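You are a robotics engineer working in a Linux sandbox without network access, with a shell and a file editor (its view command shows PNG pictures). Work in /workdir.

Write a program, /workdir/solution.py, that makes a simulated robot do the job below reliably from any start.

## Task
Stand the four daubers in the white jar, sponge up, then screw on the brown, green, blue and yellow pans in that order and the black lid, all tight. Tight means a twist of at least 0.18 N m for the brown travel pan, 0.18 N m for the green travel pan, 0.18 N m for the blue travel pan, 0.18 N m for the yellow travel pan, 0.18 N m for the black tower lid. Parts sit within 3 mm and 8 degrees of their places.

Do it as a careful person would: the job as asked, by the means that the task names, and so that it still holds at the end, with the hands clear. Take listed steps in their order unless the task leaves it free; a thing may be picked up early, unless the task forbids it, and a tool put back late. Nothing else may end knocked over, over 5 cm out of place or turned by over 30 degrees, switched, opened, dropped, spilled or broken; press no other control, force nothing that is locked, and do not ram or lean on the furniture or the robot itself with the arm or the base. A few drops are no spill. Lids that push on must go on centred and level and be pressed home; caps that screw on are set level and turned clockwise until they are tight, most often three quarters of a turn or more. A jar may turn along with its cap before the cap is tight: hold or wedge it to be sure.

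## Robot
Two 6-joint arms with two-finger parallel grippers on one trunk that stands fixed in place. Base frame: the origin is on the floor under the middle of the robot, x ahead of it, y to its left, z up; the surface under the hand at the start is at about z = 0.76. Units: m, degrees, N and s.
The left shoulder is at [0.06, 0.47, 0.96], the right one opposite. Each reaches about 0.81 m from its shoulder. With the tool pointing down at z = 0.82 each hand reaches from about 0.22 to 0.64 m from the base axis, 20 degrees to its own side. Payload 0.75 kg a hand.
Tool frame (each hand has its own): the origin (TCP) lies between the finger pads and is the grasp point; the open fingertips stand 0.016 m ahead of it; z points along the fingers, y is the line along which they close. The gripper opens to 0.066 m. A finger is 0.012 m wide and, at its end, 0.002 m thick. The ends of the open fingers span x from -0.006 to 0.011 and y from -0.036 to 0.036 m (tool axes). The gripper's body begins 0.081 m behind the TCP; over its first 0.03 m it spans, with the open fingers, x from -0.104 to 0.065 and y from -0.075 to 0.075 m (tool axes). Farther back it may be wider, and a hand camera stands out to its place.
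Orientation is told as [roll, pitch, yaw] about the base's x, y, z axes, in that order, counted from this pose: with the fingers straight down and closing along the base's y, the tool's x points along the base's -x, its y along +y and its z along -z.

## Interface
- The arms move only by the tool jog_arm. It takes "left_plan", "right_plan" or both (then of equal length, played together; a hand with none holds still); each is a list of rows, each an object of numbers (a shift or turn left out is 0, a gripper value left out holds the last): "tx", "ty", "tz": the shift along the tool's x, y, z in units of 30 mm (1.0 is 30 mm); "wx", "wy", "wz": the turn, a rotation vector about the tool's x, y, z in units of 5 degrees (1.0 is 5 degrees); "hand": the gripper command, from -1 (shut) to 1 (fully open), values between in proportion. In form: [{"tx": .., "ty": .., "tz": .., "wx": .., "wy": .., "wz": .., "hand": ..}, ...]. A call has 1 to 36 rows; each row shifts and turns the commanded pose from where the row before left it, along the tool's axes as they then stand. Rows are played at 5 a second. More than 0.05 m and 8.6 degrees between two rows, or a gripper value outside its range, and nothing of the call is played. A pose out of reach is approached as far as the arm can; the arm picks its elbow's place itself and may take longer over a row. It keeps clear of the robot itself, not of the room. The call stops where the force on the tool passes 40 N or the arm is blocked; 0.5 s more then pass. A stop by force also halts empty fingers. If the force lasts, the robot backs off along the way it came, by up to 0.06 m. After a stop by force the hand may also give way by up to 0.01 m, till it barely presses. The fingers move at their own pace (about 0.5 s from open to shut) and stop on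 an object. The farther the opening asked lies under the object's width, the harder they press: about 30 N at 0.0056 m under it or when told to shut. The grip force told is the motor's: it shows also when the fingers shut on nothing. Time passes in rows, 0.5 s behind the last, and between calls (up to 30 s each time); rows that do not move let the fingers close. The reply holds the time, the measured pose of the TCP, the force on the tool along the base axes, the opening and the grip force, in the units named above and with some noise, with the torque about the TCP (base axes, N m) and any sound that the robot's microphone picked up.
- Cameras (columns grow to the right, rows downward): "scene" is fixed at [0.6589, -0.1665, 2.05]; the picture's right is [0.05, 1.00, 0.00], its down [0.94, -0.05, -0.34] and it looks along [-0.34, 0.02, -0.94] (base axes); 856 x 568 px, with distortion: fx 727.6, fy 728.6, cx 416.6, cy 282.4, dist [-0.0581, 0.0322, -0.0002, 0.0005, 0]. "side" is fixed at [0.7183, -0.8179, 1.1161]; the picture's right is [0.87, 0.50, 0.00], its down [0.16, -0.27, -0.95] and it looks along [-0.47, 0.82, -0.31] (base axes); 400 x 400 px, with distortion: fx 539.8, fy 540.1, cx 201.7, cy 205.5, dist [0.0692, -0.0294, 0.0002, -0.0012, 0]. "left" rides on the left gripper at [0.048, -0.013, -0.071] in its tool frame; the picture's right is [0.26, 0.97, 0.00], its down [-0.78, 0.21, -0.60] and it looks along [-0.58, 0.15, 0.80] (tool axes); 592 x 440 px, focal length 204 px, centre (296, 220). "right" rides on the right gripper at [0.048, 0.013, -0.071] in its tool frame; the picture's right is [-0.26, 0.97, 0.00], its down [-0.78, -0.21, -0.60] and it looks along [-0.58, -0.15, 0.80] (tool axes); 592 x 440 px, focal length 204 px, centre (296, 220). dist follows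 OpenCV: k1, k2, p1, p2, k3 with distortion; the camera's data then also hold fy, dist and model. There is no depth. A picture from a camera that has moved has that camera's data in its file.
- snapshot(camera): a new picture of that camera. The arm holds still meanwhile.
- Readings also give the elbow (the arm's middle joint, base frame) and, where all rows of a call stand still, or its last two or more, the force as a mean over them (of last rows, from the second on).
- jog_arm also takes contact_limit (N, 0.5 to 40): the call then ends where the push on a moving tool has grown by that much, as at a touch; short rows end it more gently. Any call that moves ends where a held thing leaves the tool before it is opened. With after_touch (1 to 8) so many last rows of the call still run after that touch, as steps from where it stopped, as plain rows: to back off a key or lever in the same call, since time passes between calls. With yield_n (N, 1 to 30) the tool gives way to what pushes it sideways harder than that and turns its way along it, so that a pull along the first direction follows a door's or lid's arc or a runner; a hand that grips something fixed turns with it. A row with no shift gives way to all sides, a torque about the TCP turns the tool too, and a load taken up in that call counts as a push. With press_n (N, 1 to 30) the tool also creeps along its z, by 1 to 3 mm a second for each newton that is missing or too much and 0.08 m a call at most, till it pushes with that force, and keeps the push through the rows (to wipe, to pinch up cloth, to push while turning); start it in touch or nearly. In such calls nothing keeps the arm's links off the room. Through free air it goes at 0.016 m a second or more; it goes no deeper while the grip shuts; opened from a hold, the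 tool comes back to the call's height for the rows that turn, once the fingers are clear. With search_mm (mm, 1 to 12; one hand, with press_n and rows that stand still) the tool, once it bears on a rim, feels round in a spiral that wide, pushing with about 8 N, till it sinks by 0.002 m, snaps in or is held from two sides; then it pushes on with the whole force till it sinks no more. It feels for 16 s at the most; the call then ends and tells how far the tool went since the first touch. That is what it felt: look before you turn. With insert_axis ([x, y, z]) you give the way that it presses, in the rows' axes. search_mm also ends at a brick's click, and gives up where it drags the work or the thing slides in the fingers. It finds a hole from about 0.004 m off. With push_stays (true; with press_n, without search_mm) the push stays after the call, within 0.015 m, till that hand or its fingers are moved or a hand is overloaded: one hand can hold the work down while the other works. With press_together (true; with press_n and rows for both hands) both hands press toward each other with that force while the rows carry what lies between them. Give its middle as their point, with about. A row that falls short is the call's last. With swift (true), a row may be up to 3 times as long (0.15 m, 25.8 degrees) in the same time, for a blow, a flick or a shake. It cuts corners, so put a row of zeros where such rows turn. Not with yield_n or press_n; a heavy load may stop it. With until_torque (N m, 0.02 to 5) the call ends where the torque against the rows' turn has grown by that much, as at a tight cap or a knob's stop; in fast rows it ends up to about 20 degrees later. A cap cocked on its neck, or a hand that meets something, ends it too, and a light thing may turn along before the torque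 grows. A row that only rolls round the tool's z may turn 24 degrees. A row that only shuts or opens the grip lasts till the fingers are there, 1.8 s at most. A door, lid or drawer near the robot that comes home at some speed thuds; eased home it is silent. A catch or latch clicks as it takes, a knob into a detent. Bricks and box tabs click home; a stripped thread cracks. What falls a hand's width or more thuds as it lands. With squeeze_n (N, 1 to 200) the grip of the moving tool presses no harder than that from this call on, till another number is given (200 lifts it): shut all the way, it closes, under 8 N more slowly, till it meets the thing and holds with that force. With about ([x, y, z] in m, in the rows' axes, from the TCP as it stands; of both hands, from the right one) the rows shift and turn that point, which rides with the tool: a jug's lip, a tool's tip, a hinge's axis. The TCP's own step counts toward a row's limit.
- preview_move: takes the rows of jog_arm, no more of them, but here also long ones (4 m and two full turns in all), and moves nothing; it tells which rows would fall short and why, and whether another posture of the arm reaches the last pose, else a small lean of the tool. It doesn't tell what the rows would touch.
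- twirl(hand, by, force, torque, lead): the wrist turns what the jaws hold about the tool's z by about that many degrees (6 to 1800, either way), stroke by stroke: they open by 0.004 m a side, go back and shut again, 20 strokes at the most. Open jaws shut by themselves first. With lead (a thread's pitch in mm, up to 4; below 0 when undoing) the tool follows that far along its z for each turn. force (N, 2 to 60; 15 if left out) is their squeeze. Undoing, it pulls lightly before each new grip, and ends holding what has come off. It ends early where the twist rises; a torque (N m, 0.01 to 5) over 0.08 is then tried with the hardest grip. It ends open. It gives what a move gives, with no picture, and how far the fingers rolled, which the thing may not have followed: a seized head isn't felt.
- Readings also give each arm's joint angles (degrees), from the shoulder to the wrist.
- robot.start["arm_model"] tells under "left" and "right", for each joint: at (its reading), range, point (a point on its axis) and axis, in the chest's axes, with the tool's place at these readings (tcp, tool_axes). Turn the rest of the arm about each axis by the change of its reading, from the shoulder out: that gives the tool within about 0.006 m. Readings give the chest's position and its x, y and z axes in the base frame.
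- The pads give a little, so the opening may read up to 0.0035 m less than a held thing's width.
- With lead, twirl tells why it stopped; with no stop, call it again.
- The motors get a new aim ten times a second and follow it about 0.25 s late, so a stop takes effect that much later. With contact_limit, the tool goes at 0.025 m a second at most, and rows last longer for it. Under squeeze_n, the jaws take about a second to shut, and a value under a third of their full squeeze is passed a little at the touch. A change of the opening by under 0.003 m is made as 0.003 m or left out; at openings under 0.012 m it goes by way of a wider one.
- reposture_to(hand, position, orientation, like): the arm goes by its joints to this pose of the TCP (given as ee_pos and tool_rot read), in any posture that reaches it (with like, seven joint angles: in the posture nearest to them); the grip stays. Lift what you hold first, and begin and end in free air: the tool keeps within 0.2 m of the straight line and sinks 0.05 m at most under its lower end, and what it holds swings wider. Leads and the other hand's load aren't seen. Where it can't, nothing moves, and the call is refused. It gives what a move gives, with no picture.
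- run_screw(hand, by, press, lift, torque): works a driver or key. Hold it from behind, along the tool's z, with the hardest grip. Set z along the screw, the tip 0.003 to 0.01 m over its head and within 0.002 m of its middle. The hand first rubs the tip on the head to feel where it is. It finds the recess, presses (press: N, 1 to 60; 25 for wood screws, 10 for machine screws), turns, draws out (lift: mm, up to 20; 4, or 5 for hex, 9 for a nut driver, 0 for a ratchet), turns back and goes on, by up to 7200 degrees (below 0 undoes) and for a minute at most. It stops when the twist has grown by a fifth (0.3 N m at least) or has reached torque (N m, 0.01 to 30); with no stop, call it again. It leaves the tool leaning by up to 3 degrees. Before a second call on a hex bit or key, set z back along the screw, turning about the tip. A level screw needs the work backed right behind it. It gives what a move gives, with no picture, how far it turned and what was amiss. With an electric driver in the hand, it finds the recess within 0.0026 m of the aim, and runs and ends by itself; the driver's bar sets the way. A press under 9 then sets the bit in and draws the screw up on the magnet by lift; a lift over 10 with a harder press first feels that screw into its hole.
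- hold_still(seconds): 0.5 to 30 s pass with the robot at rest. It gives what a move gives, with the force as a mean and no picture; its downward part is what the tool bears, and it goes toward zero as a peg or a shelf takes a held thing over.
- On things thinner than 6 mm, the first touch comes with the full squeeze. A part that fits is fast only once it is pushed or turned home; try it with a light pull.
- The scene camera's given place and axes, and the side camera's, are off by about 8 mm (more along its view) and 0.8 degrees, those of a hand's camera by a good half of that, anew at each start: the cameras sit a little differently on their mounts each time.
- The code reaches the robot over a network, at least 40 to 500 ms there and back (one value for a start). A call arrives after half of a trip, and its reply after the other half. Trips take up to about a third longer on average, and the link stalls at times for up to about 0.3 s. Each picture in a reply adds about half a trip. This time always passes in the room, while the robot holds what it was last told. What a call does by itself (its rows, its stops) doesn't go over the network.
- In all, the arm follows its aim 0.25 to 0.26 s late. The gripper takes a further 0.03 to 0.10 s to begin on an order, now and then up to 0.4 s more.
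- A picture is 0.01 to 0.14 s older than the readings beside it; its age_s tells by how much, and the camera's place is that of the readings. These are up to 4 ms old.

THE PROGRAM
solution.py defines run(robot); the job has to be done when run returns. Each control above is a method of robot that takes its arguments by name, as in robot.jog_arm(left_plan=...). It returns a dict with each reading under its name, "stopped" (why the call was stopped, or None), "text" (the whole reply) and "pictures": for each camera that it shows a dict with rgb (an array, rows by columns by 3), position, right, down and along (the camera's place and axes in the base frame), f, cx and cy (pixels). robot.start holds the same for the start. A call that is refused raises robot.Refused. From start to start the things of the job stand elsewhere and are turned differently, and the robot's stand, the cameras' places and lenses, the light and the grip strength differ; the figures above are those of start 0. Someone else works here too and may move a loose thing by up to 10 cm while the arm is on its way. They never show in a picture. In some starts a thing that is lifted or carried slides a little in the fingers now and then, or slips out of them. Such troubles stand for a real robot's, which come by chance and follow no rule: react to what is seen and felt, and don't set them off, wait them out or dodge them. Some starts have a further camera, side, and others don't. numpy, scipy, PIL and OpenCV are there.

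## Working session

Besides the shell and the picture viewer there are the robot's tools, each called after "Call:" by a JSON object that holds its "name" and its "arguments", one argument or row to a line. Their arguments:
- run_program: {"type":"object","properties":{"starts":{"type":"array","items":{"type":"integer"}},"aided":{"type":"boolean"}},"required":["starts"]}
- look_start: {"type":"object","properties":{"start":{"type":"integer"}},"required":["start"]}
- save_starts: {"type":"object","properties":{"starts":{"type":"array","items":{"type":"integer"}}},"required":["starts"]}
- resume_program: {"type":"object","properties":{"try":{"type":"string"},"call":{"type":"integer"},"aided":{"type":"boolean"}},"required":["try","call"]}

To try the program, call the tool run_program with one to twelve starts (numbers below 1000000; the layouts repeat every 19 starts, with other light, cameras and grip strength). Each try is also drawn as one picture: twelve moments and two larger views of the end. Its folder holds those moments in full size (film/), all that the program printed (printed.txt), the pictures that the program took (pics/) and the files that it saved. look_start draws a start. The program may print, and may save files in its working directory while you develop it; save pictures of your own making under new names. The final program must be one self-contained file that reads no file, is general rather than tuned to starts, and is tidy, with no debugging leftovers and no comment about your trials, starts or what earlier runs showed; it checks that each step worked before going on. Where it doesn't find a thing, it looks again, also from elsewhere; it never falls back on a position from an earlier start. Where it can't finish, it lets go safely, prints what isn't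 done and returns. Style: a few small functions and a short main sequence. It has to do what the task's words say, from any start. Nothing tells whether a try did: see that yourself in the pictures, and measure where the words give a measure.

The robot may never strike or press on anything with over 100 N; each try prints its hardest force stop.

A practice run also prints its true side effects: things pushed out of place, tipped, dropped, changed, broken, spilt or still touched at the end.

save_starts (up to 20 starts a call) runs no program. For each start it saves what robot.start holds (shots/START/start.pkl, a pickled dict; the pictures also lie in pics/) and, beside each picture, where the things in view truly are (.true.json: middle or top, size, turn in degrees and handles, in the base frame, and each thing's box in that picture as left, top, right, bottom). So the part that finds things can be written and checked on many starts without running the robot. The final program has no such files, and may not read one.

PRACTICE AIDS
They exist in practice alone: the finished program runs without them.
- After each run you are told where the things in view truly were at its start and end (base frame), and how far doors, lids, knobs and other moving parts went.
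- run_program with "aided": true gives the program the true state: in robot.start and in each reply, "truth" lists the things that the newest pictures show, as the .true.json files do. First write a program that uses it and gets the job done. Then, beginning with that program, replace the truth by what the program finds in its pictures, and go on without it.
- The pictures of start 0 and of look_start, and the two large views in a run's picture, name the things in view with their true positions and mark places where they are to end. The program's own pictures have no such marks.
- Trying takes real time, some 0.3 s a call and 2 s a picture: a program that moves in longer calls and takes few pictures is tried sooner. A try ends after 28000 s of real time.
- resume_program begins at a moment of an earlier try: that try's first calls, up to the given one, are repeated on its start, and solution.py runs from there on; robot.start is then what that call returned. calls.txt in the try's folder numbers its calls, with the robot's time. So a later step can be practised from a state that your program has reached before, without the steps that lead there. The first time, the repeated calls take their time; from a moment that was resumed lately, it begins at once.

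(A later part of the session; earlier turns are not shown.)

View /tmp/a.png

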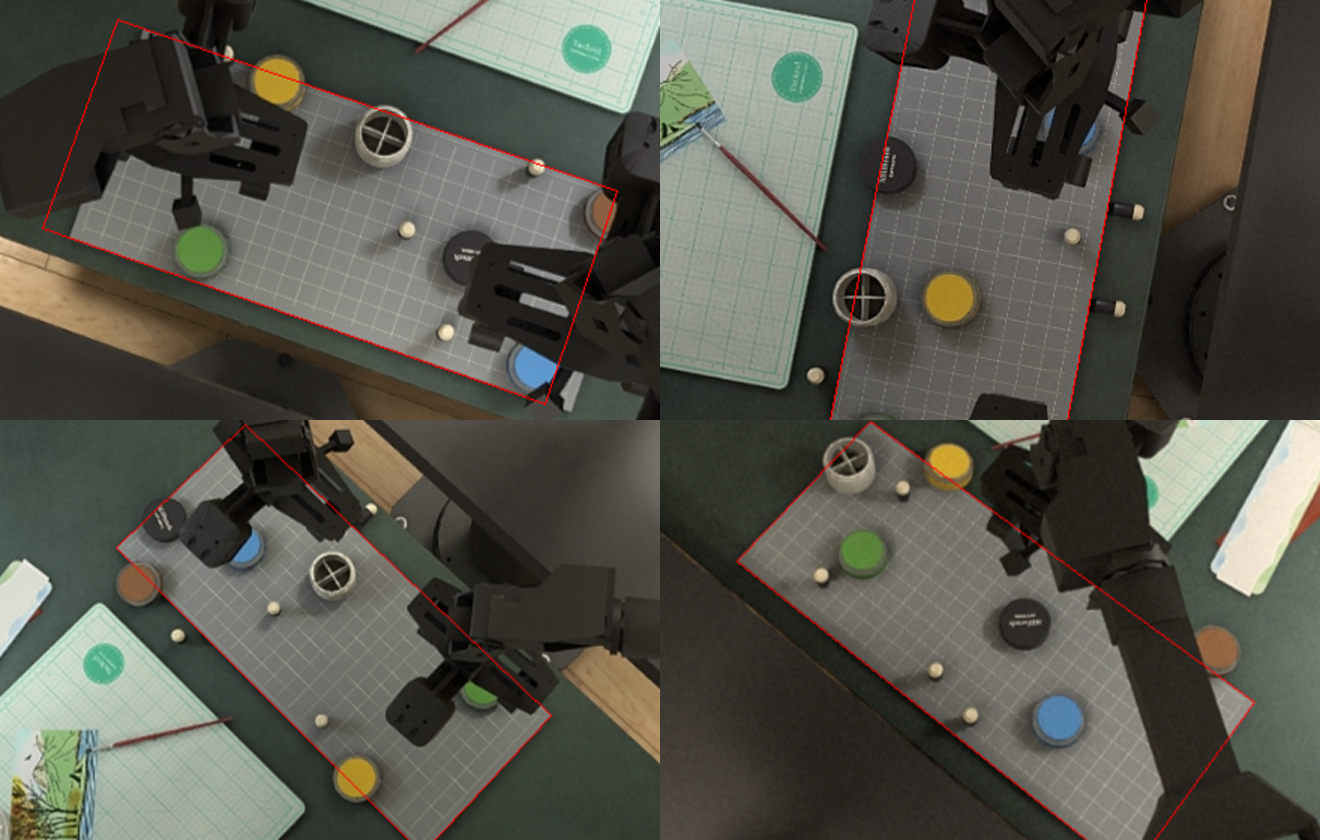

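```bash
cd /workdir; ls; ls dev; wc -l dev/p*.py; cat dev/p1_geom.py
```

```text
dev
pics
runs
shots
solution.py
start0
__pycache__
exp.py
logrobot.py
p1_geom.py
p2_arm.py
p3_parts.py
scene_poses.pkl
t1.py
t10.py
t11.py
t12.py
t13.py
t14.py
t15.py
t16.py
t17.py
t18.py
t19.py
t2.py
t20.py
t21.py
t3.py
t4.py
t5.py
t6.py
t7.py
t8.py
t9.py
tr.py
util.py
  299 dev/p1_geom.py
  251 dev/p2_arm.py
  106 dev/p3_parts.py
  656 total
import cv2
import numpy as np
from scipy.optimize import least_squares
from scipy.spatial.transform import Rotation

# ---------------------------------------------------------------- geometry
# All places are kept in the board's frame: origin in the middle of its top face, axes near the base's.

UP = np.array([0.0, 0.0, 1.0])
DOWNWARD = np.diag([-1.0, 1.0, -1.0])
BOARD_TOP, BOARD_THICK, BOARD_HALF = 0.766, 0.006, np.array([0.11, 0.26])
PITCH, GRID_FIRST, GRID_LAST = 0.02, np.array([-0.095, -0.25]), np.array([0.105, 0.25])


def turn(vector):
    return Rotation.from_rotvec(vector).as_matrix()


def turn_of(matrix):
    return Rotation.from_matrix(matrix).as_rotvec()


def yaw(degrees):
    return turn(UP * np.radians(degrees))


def norm(v):
    return float(np.linalg.norm(v))


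def unit(v):
    return v / np.linalg.norm(v, axis=-1, keepdims=True)


def frame(rotation, place):
    pose = np.eye(4)
    pose[:3, :3], pose[:3, 3] = rotation, place
    return pose


def inverse(pose):
    return frame(pose[:3, :3].T, -pose[:3, :3].T @ pose[:3, 3])


def carry(pose, points):
    return np.asarray(points) @ pose[:3, :3].T + pose[:3, 3]


def nudged(pose, change):
    """The pose turned about its own origin by change[:3] and shifted by change[3:]."""
    return frame(turn(change[:3]) @ pose[:3, :3], pose[:3, 3] + change[3:])


def gauss_newton(residual, start, steps=3, delta=1e-5):
    x = np.array(start, float)
    for _ in range(steps):
        r = residual(x)
        jacobian = np.stack([(residual(x + delta * e) - r) / delta for e in np.eye(len(x))], 1)
        x -= np.linalg.lstsq(jacobian, r, rcond=None)[0]
    return x, jacobian


class View:
    """A picture, freed of distortion, with the pose of its camera."""

    def __init__(self, picture):
        self.f, self.centre = picture["f"], np.array([picture["cx"], picture["cy"]]) - 0.5
        rgb = np.asarray(picture["rgb"])
        if picture.get("dist") is not None:
            lens = np.array([[self.f, 0, self.centre[0]], [0, picture["fy"], self.centre[1]], [0, 0, 1]])
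            plain = lens.copy()
            plain[1, 1] = self.f
            maps = cv2.initUndistortRectifyMap(lens, np.array(picture["dist"], float), None, plain,
                                               rgb.shape[1::-1], cv2.CV_32F)
            rgb = cv2.remap(rgb, *maps, cv2.INTER_CUBIC, borderMode=cv2.BORDER_REPLICATE)
        self.rgb = rgb.astype(np.float32)
        axes = np.stack([picture[k] for k in ("right", "down", "along")], 1)
        self.told = frame(Rotation.from_matrix(axes).as_matrix(), picture["position"])
        self.pose = self.told
        self.free = np.ones(rgb.shape[:2], bool)

    def project(self, points):
        p = carry(inverse(self.pose), points)
        return p[..., :2] / np.maximum(p[..., 2:], 1e-3) * self.f + self.centre

    def rays(self, pixels):
        p = (np.asarray(pixels, float) - self.centre) / self.f
        return np.concatenate([p, np.ones_like(p[..., :1])], -1)

    def on_plane(self, pixels, height):
        rays = self.rays(pixels) @ self.pose[:3, :3].T
        return self.pose[:3, 3] + rays * (height - self.pose[2, 3]) / np.minimum(rays[..., 2:], -1e-6)

    def sample(self, pixels, image=None):
        image = self.rgb if image is None else image
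        flat = np.asarray(pixels, np.float32).reshape(-1, 2)
        padded = np.pad(flat, ((0, 256 - len(flat) % 256), (0, 0))).reshape(-1, 256, 2)
        values = cv2.remap(image, padded, None, cv2.INTER_LINEAR, borderMode=cv2.BORDER_REPLICATE)
        return values.reshape((-1,) + image.shape[2:])[:len(flat)].reshape(pixels.shape[:-1] + image.shape[2:])

    def shows(self, pixels):
        """Whether these pixels are in the picture and not behind a finger."""
        p = np.round(pixels).astype(int)
        rows, columns = self.free.shape
        inside = (p[..., 0] > 2) & (p[..., 0] < columns - 3) & (p[..., 1] > 2) & (p[..., 1] < rows - 3)
        return inside & self.free[np.clip(p[..., 1], 0, rows - 1), np.clip(p[..., 0], 0, columns - 1)]


# ---------------------------------------------------------------- the board's grid tells where a camera is

def ridge_points(view):
    """Pixels on thin bright lines, and the direction of the line at each."""
    grey = np.log(cv2.GaussianBlur(view.rgb.mean(2), (0, 0), 1.2) + 12)
    gx, gy, xx, xy, yy = (cv2.Sobel(grey, cv2.CV_32F, i, j) / (8 if i + j == 1 else 4)
                          for i, j in ((1, 0), (0, 1), (2, 0), (1, 1), (0, 2)))
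    gap = np.hypot((xx - yy) / 2, xy)
    bend = (xx + yy) / 2 - gap
    angle = 0.5 * np.arctan2(2 * xy, xx - yy)
    nx, ny = -np.sin(angle), np.cos(angle)
    shift = -(gx * nx + gy * ny) / np.minimum(bend, -1e-6)
    keep = (bend < -0.005) & (gap > -0.25 * bend) & (np.abs(shift) < 0.55) & view.free
    rows, columns = np.nonzero(keep)
    normal = np.stack([nx[keep], ny[keep]], 1)
    pixels = np.stack([columns, rows], 1) + normal * shift[keep][:, None]
    one, other = view.sample(pixels[None] + np.array([3, -3])[:, None, None] * normal, grey)
    even = np.abs(one - other) < 1.2 * (grey[keep] - (one + other) / 2)
    even &= view.shows(pixels) & (grey[keep] > np.log(45))
    return pixels[even], (normal[:, ::-1] * [1, -1])[even]


def line_misses(view, pose, rays, family, lines):
    """Distance in pixels from each ray to its grid line (family 0: x is constant, 1: y is)."""
    normals = np.zeros_like(rays)
    normals[np.arange(len(rays)), family] = pose[2, 3]
    normals[:, 2] = lines - pose[:3, 3][family]
    normals = normals @ pose[:3, :3]
    return view.f * (normals * rays).sum(1) / np.hypot(normals[:, 0], normals[:, 1])


def square_up(view, pixels, along, rough):
    """Each point's family of lines, or -1. A rough pose is first turned till the lines run along the axes."""
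    rays, start, change = view.rays(pixels), view.pose, np.zeros(3)

    def skews(x):
        axes = (turn(x) @ start[:3, :3])[[1, 0]]
        towards = unit(axes[:, None, :2] - rays[:, :2] * axes[:, None, 2:])
        return towards[..., 0] * along[:, 1] - towards[..., 1] * along[:, 0]

    for width in (0.15, 0.1, 0.07, 0.05) if rough else ():
        off = np.abs(skews(change))
        family, index = off.argmin(0), np.arange(len(pixels))
        weight = 1 / (1 + (off.min(0) / width) ** 2) / np.sqrt(len(pixels))
        change, _ = gauss_newton(lambda x: np.r_[weight * skews(x)[family, index], 0.02 * x], change, 2)
    view.pose = nudged(start, np.r_[change, 0, 0, 0])
    off = np.abs(skews(change))
    return np.where(off.min(0) < 0.2, off.argmin(0), -1)


def match_pitch(view, pixels, family):
    """Raise or lower and shift the view's pose till the lines fall on the grid."""
    spots = view.on_plane(pixels, 0)[:, :2]
    values, middle = spots[np.arange(len(spots)), family], np.median(spots, 0)
    weight = np.exp(-((spots - middle) ** 2).sum(1) / (2 * 0.08 ** 2))
    height = view.pose[2, 3]
    scales = 1 + np.linspace(-1, 1, 81) * min(0.3, 0.03 / height)
    waves = weight * np.exp(2j * np.pi / PITCH * scales[:, None] * (values - middle[family]))
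    sums = np.stack([waves[:, family == k].sum(1) for k in (0, 1)], 1)
    best = np.argmax(np.abs(sums).sum(1))
    place = view.pose[:3, 3]
    scaled = middle + scales[best] * (place[:2] - middle)
    scaled += GRID_FIRST - middle - np.angle(sums[best]) * PITCH / (2 * np.pi)
    scaled -= np.round((scaled - place[:2]) / PITCH) * PITCH
    view.pose = frame(view.pose[:3, :3], np.r_[scaled, height * scales[best]])


def fit_lines(view, pixels, family):
    """Fit the pose to the nearest grid lines; gives the points that lie on one and the pose's spread."""
    rays, index = view.rays(pixels), np.arange(len(pixels))
    for width, radius in ((2.5, 0.06), (2.0, 0.09), (1.5, 0.14), (1.0, 0.3), (0.7, 1.0), (0.6, 1.0)):
        spots = view.on_plane(pixels, 0)[:, :2]
        first, start = GRID_FIRST[family], view.pose
        lines = first + np.round((spots[index, family] - first) / PITCH) * PITCH
        miss = line_misses(view, start, rays, family, lines)
        weight = np.exp(-((spots - np.median(spots, 0)) ** 2).sum(1) / (2 * radius ** 2)) / (1 + (miss / width) ** 2)
        change, jacobian = gauss_newton(lambda x: np.r_[
            weight * line_misses(view, nudged(start, x), rays, family, lines), x * [30, 30, 30, 200, 200, 200]],
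            np.zeros(6), 2)
        view.pose = nudged(start, change)
    return np.abs(miss) < 0.7, np.sqrt(np.diag(np.linalg.inv(jacobian.T @ jacobian)))


def fit_grid(view, margin):
    """Correct view.pose by the grid, up to whole squares; tells whether enough of the grid was seen."""
    start = view.pose
    pixels, along = ridge_points(view)
    spots = view.on_plane(pixels, 0)
    square = view.f * PITCH * start[2, 3] / ((spots - start[:3, 3]) ** 2).sum(1)
    keep = (np.abs(spots[:, :2]) < BOARD_HALF + margin).all(1) & (square > 6)
    pixels, along = pixels[keep], along[keep]
    for rough in ((False, True) if margin < 0.01 else (True,)):
        view.pose = start
        if len(pixels) < 150:
            break
        family = square_up(view, pixels, along, rough)
        if min((family == 0).sum(), (family == 1).sum()) < 50:
            continue
        if rough:
            match_pitch(view, pixels[family >= 0], family[family >= 0])
        on_line, spread = fit_lines(view, pixels[family >= 0], family[family >= 0])
        drift = np.median(view.on_plane(pixels, 0) - spots[keep], 0)[:2]
        view.pose[:2, 3] -= np.round(drift / PITCH) * PITCH
        counts = np.bincount(family[family >= 0][on_line], minlength=2)
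        view.stats = (rough, counts, on_line.mean(), np.degrees(spread[:3].max()), 1000 * spread[3:].max())
        if on_line.mean() > 0.5 and counts.min() > 40 and spread[:3].max() < 0.008 and spread[3:].max() < 0.004:
            return True
    view.pose = start
    return False


def board_outline():
    """Points along the board's edge and the outward direction at each."""
    places, normals = [], []
    for axis, count in ((0, 40), (1, 24)):
        for sign in (-1, 1):
            spots = np.zeros((count, 3))
            spots[:, axis] = sign * BOARD_HALF[axis]
            spots[:, 1 - axis] = np.linspace(-0.97, 0.97, count) * BOARD_HALF[1 - axis]
            places.append(spots)
            normals.append(np.tile(np.eye(3)[axis] * sign, (count, 1)))
    return np.vstack(places), np.vstack(normals)


def outline_score(view, shifts, degrees=0.0):
    """How much brighter it is inside the board's outline than outside, for each shift of that outline."""
    places, normals = np.array(board_outline()) @ yaw(degrees).T
    places = places + np.c_[shifts, np.zeros(len(shifts))][:, None]
    inner, outer = (view.project(places + sign * 0.0045 * normals) for sign in (-1, 1))
    image = np.log(cv2.GaussianBlur(view.rgb[..., 0], (0, 0), 1.0) + 10)
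    rise = np.clip(view.sample(inner, image) - view.sample(outer, image), -0.2, 0.5)
    return (rise * (view.shows(inner) & view.shows(outer))).mean(1)


def lattice(xs, ys):
    return np.stack(np.meshgrid(xs, ys, indexing="ij"), -1).reshape(-1, 2)


def fit_board(view):
    """Correct a rough view.pose by the grid and by the board's outline; tells whether that worked."""
    if not fit_grid(view, 0.03):
        return False
    shifts = lattice(np.arange(-3, 4), np.arange(-3, 4)) * PITCH
    scores = outline_score(view, shifts)
    view.pose[:2, 3] -= shifts[scores.argmax()]
    best, second = np.sort(scores)[:-3:-1]
    view.margin = (best, second)
    return best - second > 0.015 and fit_grid(view, 0.005)


def find_board(view):
    """The board's pose in the base frame, from a view of the whole table; None if it isn't seen."""
    view.pose = nudged(view.told, np.r_[0, 0, 0, 0, 0, -BOARD_TOP])
    shifts = lattice(np.arange(0.2, 0.6, 0.006), np.arange(-0.35, 0.35, 0.006))
    scores = {degrees: outline_score(view, shifts, degrees) for degrees in np.arange(-14, 15, 2)}
    degrees = max(scores, key=lambda d: scores[d].max())
    board = frame(yaw(degrees), np.r_[shifts[scores[degrees].argmax()], BOARD_TOP])
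    view.pose = inverse(board) @ view.told
    view.margin = scores[degrees].max()
    if scores[degrees].max() < 0.12:
        return None
    fit_outline(view)
    return board


def find_edges(view, image, pixels, normals, reach):
    """The steepest rise of the image near each pixel along its normal, and how steep that is."""
    offsets = np.arange(-reach - 1.5, reach + 1.6, 0.5)
    values = view.sample(pixels[:, None] + offsets[:, None] * normals[:, None], image)
    slope = np.maximum(2 * np.gradient(values, axis=1), 1e-3)
    peak = offsets[(slope * np.exp(-(offsets / (1.2 * reach)) ** 2) * (np.abs(offsets) <= reach)).argmax(1)]
    weight = slope ** 3 * (np.abs(offsets - peak[:, None]) <= 1.5)
    return pixels + (weight @ offsets / weight.sum(1))[:, None] * normals, slope[offsets == peak[:, None]]


def fit_outline(view):
    """Correct a far camera's pose by the board's edges."""
    (places, outward), start, change = board_outline(), view.pose, np.zeros(6)
    image = cv2.GaussianBlur(view.rgb[..., 0], (0, 0), 1.2)
    normals = unit(view.project(places - 0.001 * outward) - view.project(places))

    def seen(x):
        view.pose = nudged(start, x)
        return view.project(places)

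    for reach in (14, 10, 6, 3):
        found, slope = find_edges(view, image, seen(change), normals, reach)
        for width in (reach / 2, reach / 4, reach / 8):
            weight = np.minimum(1, slope / 5) / np.sqrt(1 + (((seen(change) - found) * normals).sum(1) / width) ** 2)
            change, _ = gauss_newton(lambda x: np.r_[weight * ((seen(x) - found) * normals).sum(1), x / 0.01], change, 1)
    seen(change)
```

```bash
cd /workdir; cat dev/p2_arm.py dev/p3_parts.py
```

```text
from p1_geom import *
import copy, itertools

# ---------------------------------------------------------------- the arms

JOINTS = [0, 1, 3, 4, 5, 6]
MOUNTS = {"left": frame(turn([-0.5437, -0.4185, 1.2641]), [0.04829, -0.01288, -0.07107]),
          "right": frame(turn([-0.4483, -0.5821, 1.7592]), [0.04805, 0.0129, -0.07119])}
FINGER = np.array([[13.2, 11.8, -8], [8.8, 0, 16], [-1.6, 0, 16], [-16.1, 3.9, -25]]) / 1000


class Chain:
    """Forward and inverse kinematics of one arm, in the base frame."""

    def __init__(self, model, chest):
        self.at = np.radians(model["at"])[JOINTS]
        self.limits = np.radians(model["range"])[JOINTS]
        self.points = np.array(model["point"])[JOINTS] + chest
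        self.axes = unit(np.array(model["axis"])[JOINTS])
        axes = Rotation.from_matrix(np.array(model["tool_axes"]).T).as_matrix()
        self.tool = frame(axes, np.array(model["tcp"]) + chest)

    def forward(self, angles):
        """The tool's pose, and how it turns and shifts with each joint."""
        pose, axes, points = np.eye(4), [], []
        turns = turn(self.axes * (angles - self.at)[:, None])
        for axis, point, rotation in zip(self.axes, self.points, turns):
            axes.append(pose[:3, :3] @ axis)
            points.append(carry(pose, point))
            pose = pose @ frame(rotation, point - rotation @ point)
        pose = pose @ self.tool
        return pose, np.c_[axes, np.cross(axes, pose[:3, 3] - np.array(points))].T

    def solve(self, goal, angles):
        """Joint angles near the given ones for this tool pose, or None."""
        for _ in range(40):
            pose, jacobian = self.forward(angles)
            miss = np.r_[turn_of(goal[:3, :3] @ pose[:3, :3].T), goal[:3, 3] - pose[:3, 3]]
            if norm(miss) < 1e-6:
                return angles
            step = np.linalg.solve(jacobian.T @ jacobian + 1e-6 * np.eye(6), jacobian.T @ miss)
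            angles = angles + step * min(1, 0.4 / np.abs(step).max())
        return None


def read_pose(reply, side):
    rotation = Rotation.from_euler("xyz", reply[side + "_tool_rot"], degrees=True).as_matrix()
    return frame(rotation @ DOWNWARD, reply[side + "_ee_pos"])


def row_between(a, b):
    step = inverse(a) @ b
    values = np.r_[step[:3, 3] / 0.03, np.degrees(turn_of(step[:3, :3])) / 5]
    return dict(zip(("tx", "ty", "tz", "wx", "wy", "wz"), values.tolist()))


def change_between(a, b):
    return np.r_[turn_of(b[:3, :3] @ a[:3, :3].T), b[:3, 3] - a[:3, 3]]


def eased(rows):
    """Shares of a way that takes so many rows at full pace, starting and ending gently."""
    count = int(np.ceil(rows)) + 2
    pace = np.minimum(1, np.minimum((np.arange(count) + 1) / 2, (count - np.arange(count)) ** 2 / 9))
    return np.cumsum(pace) / pace.sum()


def finger_outlines(side, opening):
    """The edges of both fingers as the hand's camera sees them, in the tool's frame."""
    sign = 1 if side == "right" else -1
    return [(FINGER + [0, opening / 2, 0]) * [1, s * sign, 1] for s in (1, -1)]


def fit_mount(views, side, opening):
    """The camera's pose in the tool's frame, from the open fingers' edges in a few pictures; or None."""
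    view = copy.copy(views[0])
    grey = cv2.GaussianBlur(np.max([v.rgb.mean(2) for v in views], 0), (0, 0), 0.9)
    edges = [(a + (b - a) * share, (b - a) * np.sign(a[1])) for outline in finger_outlines(side, opening)
             for a, b in zip(outline, outline[1:]) for share in np.linspace(0.15, 0.85, 12)]
    points, along = np.array(edges).transpose(1, 0, 2)
    view.pose = mount = MOUNTS[side]
    normals = unit(view.project(points + along * 1e-3) - view.project(points))[:, ::-1] * [-1, 1]
    shifts = np.array(list(itertools.product(np.arange(-0.016, 0.0161, 0.001), repeat=3)))
    pixels, image = view.project(points - shifts[:, None]), np.log(cv2.GaussianBlur(grey, (0, 0), 1.2) + 8)
    steps = view.sample(pixels + 3 * normals, image) - view.sample(pixels - 3 * normals, image)
    change = np.r_[0, 0, 0, shifts[np.clip(steps, -0.3, 0.6).mean(1).argmax()]]

    def seen(x):
        view.pose = nudged(mount, x)
        return view.project(points)

    for reach in (5, 3.5, 3):
        offsets = np.linspace(-reach, reach, 33)
        values = view.sample(seen(change)[:, None] + offsets[:, None] * normals[:, None], grey)
        slope = np.maximum(np.gradient(values, axis=1), 1e-3) ** 3
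        found = seen(change) + (slope @ offsets / slope.sum(1))[:, None] * normals
        clear = values[:, -1] > 1.5 * values[:, 0] + 8
        fit = least_squares(lambda x: np.r_[((seen(x) - found) * normals).sum(1) * clear / 0.6,
                                            x / np.repeat([0.005, 0.005], 3)], change, loss="soft_l1", x_scale=0.001)
        change = fit.x
    good = clear & (np.abs(fit.fun[:-6]) < 1)
    return nudged(mount, change) if good.reshape(6, -1).mean(1).min() > 0.4 else None


class Arm:
    """One arm, steered in the board's frame. Each look at the grid improves its calibration."""

    def __init__(self, robot, side):
        self.robot, self.side, self.sign = robot, side, 1 if side == "left" else -1
        self.chain = Chain(robot.start["arm_model"][side], np.array(robot.start["chest position"]))
        self.base, self.mount = frame(np.eye(3), [0, 0, -BOARD_TOP]), MOUNTS[side]
        self.errors, self.looks, self.rest = np.zeros(12), [], np.zeros(6)
        self.slack, self.band = np.zeros(6), np.radians([0.24, 0.55, 0.42, 0.1, 0.1, 0.28])
        self.read(robot.start)

    def read(self, reply):
        self.reply, self.told = reply, read_pose(reply, self.side)
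        angles = np.radians(reply[self.side + "_joint angles"])[JOINTS]
        solved = self.chain.solve(self.told, angles)
        self.angles = angles if solved is None else solved
        self.opening = reply[self.side + "_gripper_width"]

    def model(self, angles, errors):
        """The tool's true pose for these joint readings."""
        return nudged(np.eye(4), errors[6:]) @ self.base @ self.chain.forward(angles + errors[:6])[0]

    @property
    def pose(self):
        return nudged(self.model(self.angles, self.errors), self.rest)

    def solve(self, goal, near):
        """The joint readings at which the tool truly has this pose, or None."""
        placed = nudged(np.eye(4), self.errors[6:]) @ self.base
        angles = self.chain.solve(inverse(placed) @ nudged(goal, -self.rest), near + self.errors[:6])
        return None if angles is None else angles - self.errors[:6]

    def snapshot(self):
        view = View(self.robot.snapshot(camera=self.side)["pictures"][self.side])
        self.read_camera(view)
        view.pose = self.pose @ self.mount
        self.mask_fingers(view)
        return view

    def read_camera(self, view):
        """Follow the little that the arm has crept since its last reading."""
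        crept = view.told @ inverse(MOUNTS[self.side])
        if norm((crept - self.told)[:3, 3]) > 0.0004:
            solved = self.chain.solve(crept, self.angles)
            self.angles, self.told = (self.angles if solved is None else solved), crept

    def mask_fingers(self, view):
        hidden = np.zeros(view.free.shape, np.uint8)
        lens = copy.copy(view)
        lens.pose = self.mount
        for outline in finger_outlines(self.side, self.opening):
            outer, tip, heel, inner = lens.project(outline)
            corners = [tip + 12 * (outer - tip), tip, heel, heel + 5 * (inner - heel)]
            corners.append([corners[0][0], corners[3][1]])
            cv2.fillPoly(hidden, [np.round(corners).astype(np.int32)], 1)
        view.free = cv2.dilate(hidden, np.ones((7, 7))) == 0

    def look(self):
        """A picture with its camera's pose corrected by the grid, where that is in view."""
        view = self.snapshot()
        expected = view.pose
        if fit_grid(view, 0.005) and norm((view.pose - expected)[:3, 3]) < 0.008:
            self.learn(view)
        else:
            view.pose = expected
            view.stats = None
        return view

    def learn(self, view):
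        seen = view.pose @ inverse(self.mount)
        self.looks = [(angles, pose) for angles, pose in self.looks if norm(angles - self.angles) > 0.06][-24:]
        self.looks.append((self.angles, seen))
        scale = np.repeat([0.002, 0.0005], 3)
        doubt = np.r_[[0.01] * 3, [0.05] * 3, 0.005, 0.005, 0.02, [0.02] * 3]

        def misses(x):
            return np.array([change_between(self.model(angles, x), pose) / scale for angles, pose in self.looks])

        weight = 1 / np.sqrt(1 + (misses(self.errors) ** 2).mean(1, keepdims=True) / 9 * (len(self.looks) > 4))
        self.errors, _ = gauss_newton(lambda x: np.r_[(weight * misses(x)).ravel(), x / doubt], self.errors, 2)
        self.rest = change_between(self.model(self.angles, self.errors), seen)

    def posture(self, goal):
        """Joint readings for this pose with the wrist bent downward and each joint well in its range, or None."""
        angles = self.solve(goal, self.angles)
        if angles is None:
            angles = self.solve(goal, np.radians([50, 20, 70, 0, 70, 0]))
        if angles is None:
            return None
        if angles[4] < 0:
            angles = angles * [1, 1, 1, 1, -1, 1] + [0, 0, 0, np.pi, 0, np.pi]
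        angles = (angles + np.pi) % (2 * np.pi) - np.pi
        return angles

    def route(self, goal, stride=0.035, swing=7.0, end=None):
        """Joint readings along the straight way to the goal, or None."""
        start, end = self.pose, self.posture(goal) if end is None else end
        if end is None:
            return None
        shift, sweep = goal[:3, 3] - start[:3, 3], np.degrees(np.abs(end - self.angles))
        bend = max(np.degrees(norm(change_between(start, goal)[:3])), sweep[3:].max())
        way = [self.angles]
        for share in eased(max(norm(shift) / stride, bend / swing)):
            angles = self.angles + share * (end - self.angles)
            rotation = turn(self.rest[:3]) @ self.model(angles, self.errors)[:3, :3]
            way.append(self.solve(frame(rotation, start[:3, 3] + share * shift), angles))
            if way[-1] is None:
                return None
        return way

    def rows_for(self, way):
        """Rows that lead the joints along this way; each joint's aim leads it by its friction."""
        slack, aims = self.slack.copy(), [way[0] + self.slack]
        for a, b in zip(way, way[1:]):
            moving = (np.abs(b - a) > 2e-4) | (np.abs(way[-1] - a) > 5e-4) & (np.sign(b - a) == np.sign(way[-1] - a))
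            slack = np.where(moving, np.sign(b - a) * self.band, slack)
            aims.append(b + slack)
        poses = [self.chain.forward(aim)[0] for aim in aims]
        return [row_between(a, b) for a, b in zip(poses, poses[1:])], slack

    def jog(self, rows, **options):
        """Play rows; gives the reason of a stop, or None."""
        for i in range(0, len(rows), 36):
            self.read(self.robot.jog_arm(**{self.side + "_plan": rows[i:i + 36]}, **options))
            if self.reply["stopped"]:
                self.slack = np.zeros(6)
                return self.reply["stopped"]
        return None

    def follow(self, way, **options):
        rows, slack = self.rows_for(way)
        before = self.slack
        stopped = self.jog(rows, **options)
        if not stopped:
            short = (way[-1] - self.angles) * np.sign(slack)
            reversed_ = (slack * before < 0) & (np.abs(way[-1] - way[0]).max() < 0.1)
            self.band = np.clip(self.band + reversed_ * 0.3 * np.clip(short, -0.005, 0.005), 0.001, 0.016)
            self.slack = np.sign(slack) * self.band
        return stopped

    def move(self, goal, within=None, stride=0.035):
        for _ in range(6):
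            self.follow(self.route(goal, stride))
            miss = change_between(self.pose, goal)
            self.trace.append(np.round(miss[3:] * 1000, 1))
            if within is None or norm(miss[3:]) < within:
                break
from p2_arm import *

# ---------------------------------------------------------------- the parts
# Each is a turned shape with its foot at the origin: corners of its profile (radius and height in mm), and for
# each face between two corners how strongly it stands out from the board in the part's own tone.

PAN = [(0, 0, 0), (26.5, 0, 0), (27.1, 2.3, 1), (27.1, 12.4, 0), (27, 13.5, 0), (24.2, 13.5, 0), (24.2, 18.55, 0),
       (22.05, 18.55, 1), (0, 18.55, 0)]
PROFILES = {
    "jar": [(0, 0, 1), (27.05, 1.2, 1), (27.05, 28.7, 1), (24.2, 28.7, 1), (24.2, 34, 1), (22.2, 34, 0.6),
            (22.2, 4.8, -1), (0, 4.8, 0)],
    "lid": [(0, 0, -1), (26.9, 0.1, -1), (26.9, 12.3, -1), (25.6, 13.7, -1), (0, 13.7, 0)],
    "dauber": [(0, 0, -1), (7, 0.5, -1), (7, 18.9, 1), (7.25, 18.9, 1), (7.25, 24.2, 1), (4.6, 28, 1), (0, 28, 0)],
    "brown": PAN, "green": PAN, "blue": PAN, "yellow": PAN}
TONES = {"jar": [1, 0, 0], "lid": [0.2, 0.6, 0.2], "dauber": [0.8, 0.2, 0], "brown": [1, -0.5, -0.5],
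         "green": [-0.4, 1, -0.6], "blue": [-0.8, 0, 0.8], "yellow": [0.5, 0.5, -1]}


def profile(kind):
    return np.array(PROFILES[kind], float) * [0.001, 0.001, 1]


def height(kind):
    return profile(kind)[:, 1].max()


def first_face(kind, eye, rays):
    """Distance along each ray (in the part's frame) to the first face it meets, and that face's level; else 0."""
    corners = profile(kind)
    (r0, z0, level), (r1, z1, _) = corners[:-1].T, corners[1:].T
    z1 = np.where(z1 == z0, z1 + 1e-6, z1)
    slope, rays = (r1 - r0) / (z1 - z0), rays[..., None, :]
    start, rate = r0 + slope * (eye[2] - z0), slope * rays[..., 2]
    a, b = (rays[..., :2] ** 2).sum(-1) - rate ** 2, rays[..., :2] @ eye[:2] - start * rate
    square = b ** 2 - a * (eye[:2] @ eye[:2] - start ** 2)
    hits = (-b + np.array([1, -1]).reshape((2,) + (1,) * b.ndim) * np.sqrt(np.maximum(square, 0))) / a
    share = (eye[2] + hits * rays[..., 2] - z0) / (z1 - z0)
    hits = np.where((square > 0) & (share >= 0) & (share <= 1), hits, np.inf).min(0)
    return hits.min(-1), np.where(np.isfinite(hits.min(-1)), level[hits.argmin(-1)], 0)


def outline(kind, view, pose):
    """Points of the part (in its frame) that show as an edge, and there the way in the picture to the higher tone."""
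    corners, eye = profile(kind), carry(inverse(pose), view.pose[:3, 3])
    angles = np.linspace(0, 2 * np.pi, 72 if kind != "dauber" else 28, endpoint=False)
    around = np.stack([np.cos(angles), np.sin(angles), 0 * angles], 1)
    points = [r * around + z * UP for r, z, _ in corners[1:-1]]
    along = [np.cross(UP, around)] * len(points)
    for (r0, z0, _), (r1, z1, _) in zip(corners, corners[1:]):
        if r0 == r1 and z1 - z0 > 0.004 and norm(eye[:2]) > r0:
            heights = np.arange(z0 + 0.001, z1, 0.002)[:, None]
            for angle in np.arctan2(eye[1], eye[0]) + np.array([1, -1]) * np.arccos(r0 / norm(eye[:2])):
                points.append(r0 * np.array([np.cos(angle), np.sin(angle), 0]) + heights * UP)
                along.append(UP + 0 * heights)
    points, along = np.vstack(points), np.vstack(along)
    pixels = view.project(carry(pose, points))
    normals = unit(view.project(carry(pose, points + along * 1e-4)) - pixels)[:, ::-1] * [1, -1]
    rays = view.rays(pixels + np.array([0.1, -0.1, 1.5, -1.5])[:, None, None] * normals)
    _, levels = first_face(kind, eye, rays @ (pose[:3, :3].T @ view.pose[:3, :3]).T)
    step, wide = levels[0] - levels[1], levels[2] - levels[3]
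    distance, _ = first_face(kind, eye, points - eye)
    keep = (np.abs(step) > 0.3) & (step * wide > 0) & (distance > 0.995)
    return points[keep], (normals * np.sign(step)[:, None])[keep]


def tone(view, kind):
    return cv2.GaussianBlur(view.rgb @ np.float32(TONES[kind]), (0, 0), 0.7)


def fit_part(kind, views, pose, doubt=(0.1, 0.1, 0.02, 0.02, 0.005), reaches=(6, 4, 2.5, 2)):
    """Fit the part's tilt and place to its edges. Gives the pose and the share of its edges that were found."""
    start, change, images = pose, np.zeros(5), [tone(view, kind) for view in views]

    def moved(x):
        return nudged(start, np.r_[x[:2], 0, x[2:]])

    for reach in reaches:
        seen = []
        for view, image in zip(views, images):
            points, normals = outline(kind, view, moved(change))
            pixels = view.project(carry(moved(change), points))
            shown = view.shows(pixels)
            found, slope = find_edges(view, image, pixels[shown], normals[shown], reach)
            seen.append((view, points[shown], normals[shown], found, np.minimum(1, slope / 3)))
        if sum(len(s[1]) for s in seen) < 15:
            return start, 0.0

        def misses(x):
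            return np.concatenate([((v.project(carry(moved(x), p)) - f) * n).sum(1) for v, p, n, f, _ in seen])

        clear = np.concatenate([s[4] for s in seen])
        for width in (reach / 2, reach / 4):
            weight = clear / np.sqrt(1 + (misses(change) / width) ** 2)
            change, _ = gauss_newton(lambda x: np.r_[weight * misses(x), x / np.array(doubt)], change, 1)
    return moved(change), float(np.mean(clear * (np.abs(misses(change)) < 0.8)))


def divider_angle(view, jar, level=0.0256):
    """The turn, in degrees about the jar's axis, of the bright cross that divides it, and how clearly it shows."""
    angles = np.radians(np.arange(0, 360, 1.0))
    spokes = np.stack([np.cos(angles), np.sin(angles), 0 * angles], 1)[:, None]
    points = spokes * np.linspace(0.005, 0.019, 12)[:, None] + level * UP
    beside = np.cross(UP, spokes) * 0.0022
    on, one, other = view.sample(view.project(carry(jar, [points, points + beside, points - beside])), tone(view, "jar"))
    ridge = np.clip(np.log((on + 10) / (np.maximum(one, other) + 10)), -0.2, 0.5).reshape(4, 90, -1).mean((0, 2))
    return float(ridge.argmax()), float(ridge.max())
```

```bash
cd /workdir; cat dev/exp.py dev/logrobot.py dev/util.py dev/tr.py; cat solution.py
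```

```text
from p3_parts import *
from logrobot import Log
np.set_printoptions(suppress=True,linewidth=200,precision=1)
def down(x,y,z,deg=0,lean=0): return frame(yaw(deg)@turn([0,-np.radians(lean),0])@DOWNWARD,[x,y,z])
class World: pass
def setup(robot,sides=('right',)):
    w=World(); w.robot=robot=Log(robot); w.arms={h:Arm(robot,h) for h in ('left','right')}
    for a in w.arms.values():
        a.trace=[]; a.move(down(.24,a.sign*.44,1.03-BOARD_TOP),stride=.045)
    r=robot.snapshot(camera='scene'); w.scene=View(r['pictures']['scene']); w.board=find_board(w.scene)
    b=[t for t in robot.start['truth'] if t['name']=='grey project board'][0]
    w.B=frame(yaw(b['yaw']+90),b['centre'][:2]+[.766]); w.truth0=r['truth']
    for h in sides:
        a=w.arms[h]; a.base=inverse(w.board); views=[]
        for x,y,z,d in [(-.06,.12,.15,20),(-.02,.13,.11,60),(-.04,.15,.11,0)]:
            a.move(down(x,a.sign*y,z,-a.sign*d)); v=a.snapshot(); views.append((v,a.angles))
        m=fit_mount([v for v,_ in views],h,a.opening); print('mount',None if m is None else (m-MOUNTS[h])[:3,3]*1e3); a.mount=m
        for v,q in views:
            a.angles=q; v.pose=a.pose@a.mount; a.mask_fingers(v); p=v.pose
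            ok=fit_board(v); print(ok,v.margin,(v.pose-p)[:3,3]*1e3)
            if ok: a.learn(v)
        if len(sides)>1: park(w,a)
    return w
def park(w,a):
    p=a.pose.copy(); p[2,3]=max(p[2,3],.2); a.move(p); a.move(inverse(w.board)@down(.24,a.sign*.44,1.03),stride=.045)
def look(a,tag=''):
    p=a.pose; v=a.look(); a.robot.note(pose=v.pose,tool=a.pose,mount=a.mount,tag=tag,opening=a.opening)
    c=change_between(p,a.pose); print('look',tag,'FAIL' if v.stats is None else '',c[3:]*1e3,np.degrees(c[:3])); return v
def where(w,name,i=0):
    t=[t for t in w.robot.snapshot(camera='scene')['truth'] if name in t['name']][i]
    return carry(inverse(w.B),t['centre'])
def mv(a,T,within=None,**k):
    a.trace=[]; a.move(T,within,**k); print('  move',*a.trace)
def truths(w,names=('jar','pan','lid')):
    T=w.robot.snapshot(camera='scene')['truth']
    return {t['name']:t for t in T if any(n in t['name'] for n in names)}
def tell(w,*names):
    for t in w.robot.snapshot(camera='scene')['truth']:
        if any(n in t['name'] for n in names): print('   TRUE',t['name'],carry(inverse(w.B),t['centre'])*1e3,'yaw',t['yaw'],'tilt',t['tilt'],{k:v for k,v in t.items() if k not in('name','centre','yaw','tilt','size','box')})
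def heading(a,p):
    s=carry(a.base,[.06,a.sign*.47,.96]); return np.degrees(np.arctan2(p[1]-s[1],p[0]-s[0]))
def hand(a,width,**k):
    a.jog([{'hand':float(np.clip(width/.033-1,-1,1))},{},{}],**k); print('  hand',a.opening,a.reply[a.side+'_gripper_force'])
def sh(p): return '%s tilt %s'%(p[:3,3]*1e3,np.degrees(p[:2,2]))
def find(w,a,kind,name=None,i=0,z=0,hz=.075):
    for k in range(3):
        c=where(w,name or kind,i); d=heading(a,c)
        a.move(down(c[0]+.012*np.cos(np.radians(d)),c[1]+.012*np.sin(np.radians(d)),z+hz,d)); v=look(a,kind)
        c2=where(w,name or kind,i)
        if norm(c2-c)<.005: break
    p,q=fit_part(kind,[v],frame(np.eye(3),[c2[0],c2[1],c2[2]-height(kind)/2]),(.05,.05,.02,.02,.001)); print('found',kind,sh(p),round(q,2)); return p,v
def over(p,z,deg,x=.002):
    T=down(p[0],p[1],z,deg); return T@frame(np.eye(3),[-x,0,0])
def rd(a,tag=''):
    r=a.reply; s=a.side; print('  ',tag,'z %.1f'%(a.pose[2,3]*1e3),'xy',a.pose[:2,3]*1e3,'rot',r[s+'_tool_rot'],'F',r[s+'_contact_force'],'M',r[s+'_moment'],'w',r[s+'_gripper_width'],r[s+'_gripper_force'],r['stopped'] or '')
def rel(w,top,low='jar'):
    T=w.robot.snapshot(camera='scene')['truth']; T2=w.robot.snapshot(camera='left')['truth'] 
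    g=lambda n:([t for t in T+T2 if n in t['name']] or [None])[0]
    j,p=g(low),g(top)
    if j and p: print('      rel',(j['yaw']-p['yaw'])%360,'low',j['yaw'],j['tilt'],carry(inverse(w.B),j['centre'])*1e3,'top',p['yaw'],p['tilt'],carry(inverse(w.B),p['centre'])*1e3)
def spin(a,deg,per=7.,**k):
    n=int(np.ceil(abs(deg)/per)); return a.jog([{'wz':deg/n/5}]*n+[{},{}],about=[.003,0,0],**k)
import pickle,numpy as np
class Log:
    def __init__(s,robot):
        s.robot=robot; s.start=robot.start; s.Refused=robot.Refused; s.n=0
        s.f=open('log.pkl','wb'); s.put('start',{},robot.start)
    def put(s,name,kw,r):
        pickle.dump((name,kw,r),s.f); s.f.flush()
    def note(s,**kw): s.put('note',kw,None)
    def __getattr__(s,name):
        def call(**kw):
            r=getattr(s.robot,name)(**kw); s.n+=1; s.put(name,kw,r); return r
        return call
def readlog(path):
    f=open(path+'/log.pkl','rb'); out=[]
    while True:
        try: out.append(pickle.load(f))
        except EOFError: return out
import json,cv2,numpy as np
def loadpic(path):
    path=path.replace('.png','')
    d=json.load(open(path+'.json'))
    for k in ['position','right','down','along','dist']:
        if k in d: d[k]=np.array(d[k],float)
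    d['rgb']=cv2.imread(path+'.png')[:,:,::-1].copy()
    return d
def save(path,im): cv2.imwrite(path,np.ascontiguousarray(im[:,:,::-1] if im.ndim==3 else im))
def montage(ims,cols,size=None):
    if size: ims=[cv2.resize(i,size,interpolation=cv2.INTER_AREA if i.shape[1]>size[0] else cv2.INTER_CUBIC) for i in ims]
    ims=list(ims)
    while len(ims)%cols: ims.append(ims[0]*0)
    return np.vstack([np.hstack(ims[i:i+cols]) for i in range(0,len(ims),cols)])
import json,glob,pickle,numpy as np
def truth(s):
    seen={}
    for c in ['scene','left','right','side']:
        try: d=json.load(open(f'/workdir/shots/{s}/pics/000_{c}.true.json'))
        except: continue
        for t in d['things']:
            t=dict(t); t.pop('box',None)
            seen[json.dumps(t)]=t
    return list(seen.values())
def start(s): return pickle.load(open(f'/workdir/shots/{s}/start.pkl','rb'))
import sys,pickle; sys.path.insert(0,'/workdir/dev')
from exp import *
def run(robot):
    w=setup(robot,('left','right')); a,b=w.arms['right'],w.arms['left']
    jar,v=find(w,a,'jar',hz=.09)
    p,v=find(w,a,'brown'); d=heading(a,p[:3,3])
    mv(a,over(p[:3,3],.045,d,.003),.0015); mv(a,over(p[:3,3],.028,d,.003)); mv(a,over(p[:3,3],.0215,d,.003)); rd(a)
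    hand(a,0); z0=a.pose[2,3]
    mv(a,over(p[:3,3],.07,d)); v=look(a,'held'); hp,q=fit_part('brown',[v],nudged(p,np.r_[0,0,0,0,0,a.pose[2,3]-z0])); held=inverse(a.pose)@hp; print('held',sh(held),q)
    d=heading(a,jar[:3,3])+150
    c=where(w,'jar'); u=np.array([np.cos(np.radians(d)),np.sin(np.radians(d)),0])
    mv(a,over(c+u*.045,.11,d)); v=look(a,'jar held'); c=where(w,'jar')
    jar,q=fit_part('jar',[v],frame(np.eye(3),[c[0],c[1],0]),(.01,.01,.02,.02,.0003)); print('jar',sh(jar),q)
    def tool(z):
        R=down(0,0,0,d)[:3,:3]; ax=R@held[:3,2]; R=turn(np.cross(ax,UP))@R
        return frame(R,np.r_[jar[:2,3],z]-R@held[:3,3])
    mv(a,tool(.06),.001); look(a,'above'); mv(a,tool(.045)); mv(a,tool(.037)); print(sh(a.pose@held))
    a.jog([{}]*8,press_n=8,push_stays=True); rd(a,'press'); print(sh(a.pose@held)); rel(w,'brown')
    for i in range(5):
        spin(a,60,press_n=8,push_stays=True); rd(a,'turn'); rel(w,'brown')
    d=70; mv(a,nudged(a.pose,np.r_[0,0,0,0,0,.03])); rd(a,'lift'); rel(w,'brown')
    mv(a,tool(.085),.002); look(a,'up'); rel(w,'brown')
    c=carry(a.pose@held,[0,0,-.018]); print(c)
    def B(back): return down(*c,-90,75)@frame(np.eye(3),[-.003,0,-.008-back])
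    mv(b,down(c[0],c[1]+.2,.2,-90)); print(np.degrees(b.posture(B(.07))))
    mv(b,nudged(B(.09),np.r_[0,0,0,0,0,.05])); rd(b); look(b,'far'); mv(b,B(.06),.002); rd(b); look(b,'near'); 
    mv(b,B(.0),.002); rd(b); look(b,'at'); hand(b,0); rd(b); rd(a); print('calls',w.robot.n)
    for i in range(22):
        spin(a,5); r=a.reply; print('Mz',r['right_moment'][2],r['left_moment'][2],'yaw',r['right_tool_rot'][2],r['left_tool_rot'],r['stopped'],[l for l in r['text'].split('\n') if 'sound' in l or 'hear' in l],end=''); rel(w,'brown')
```

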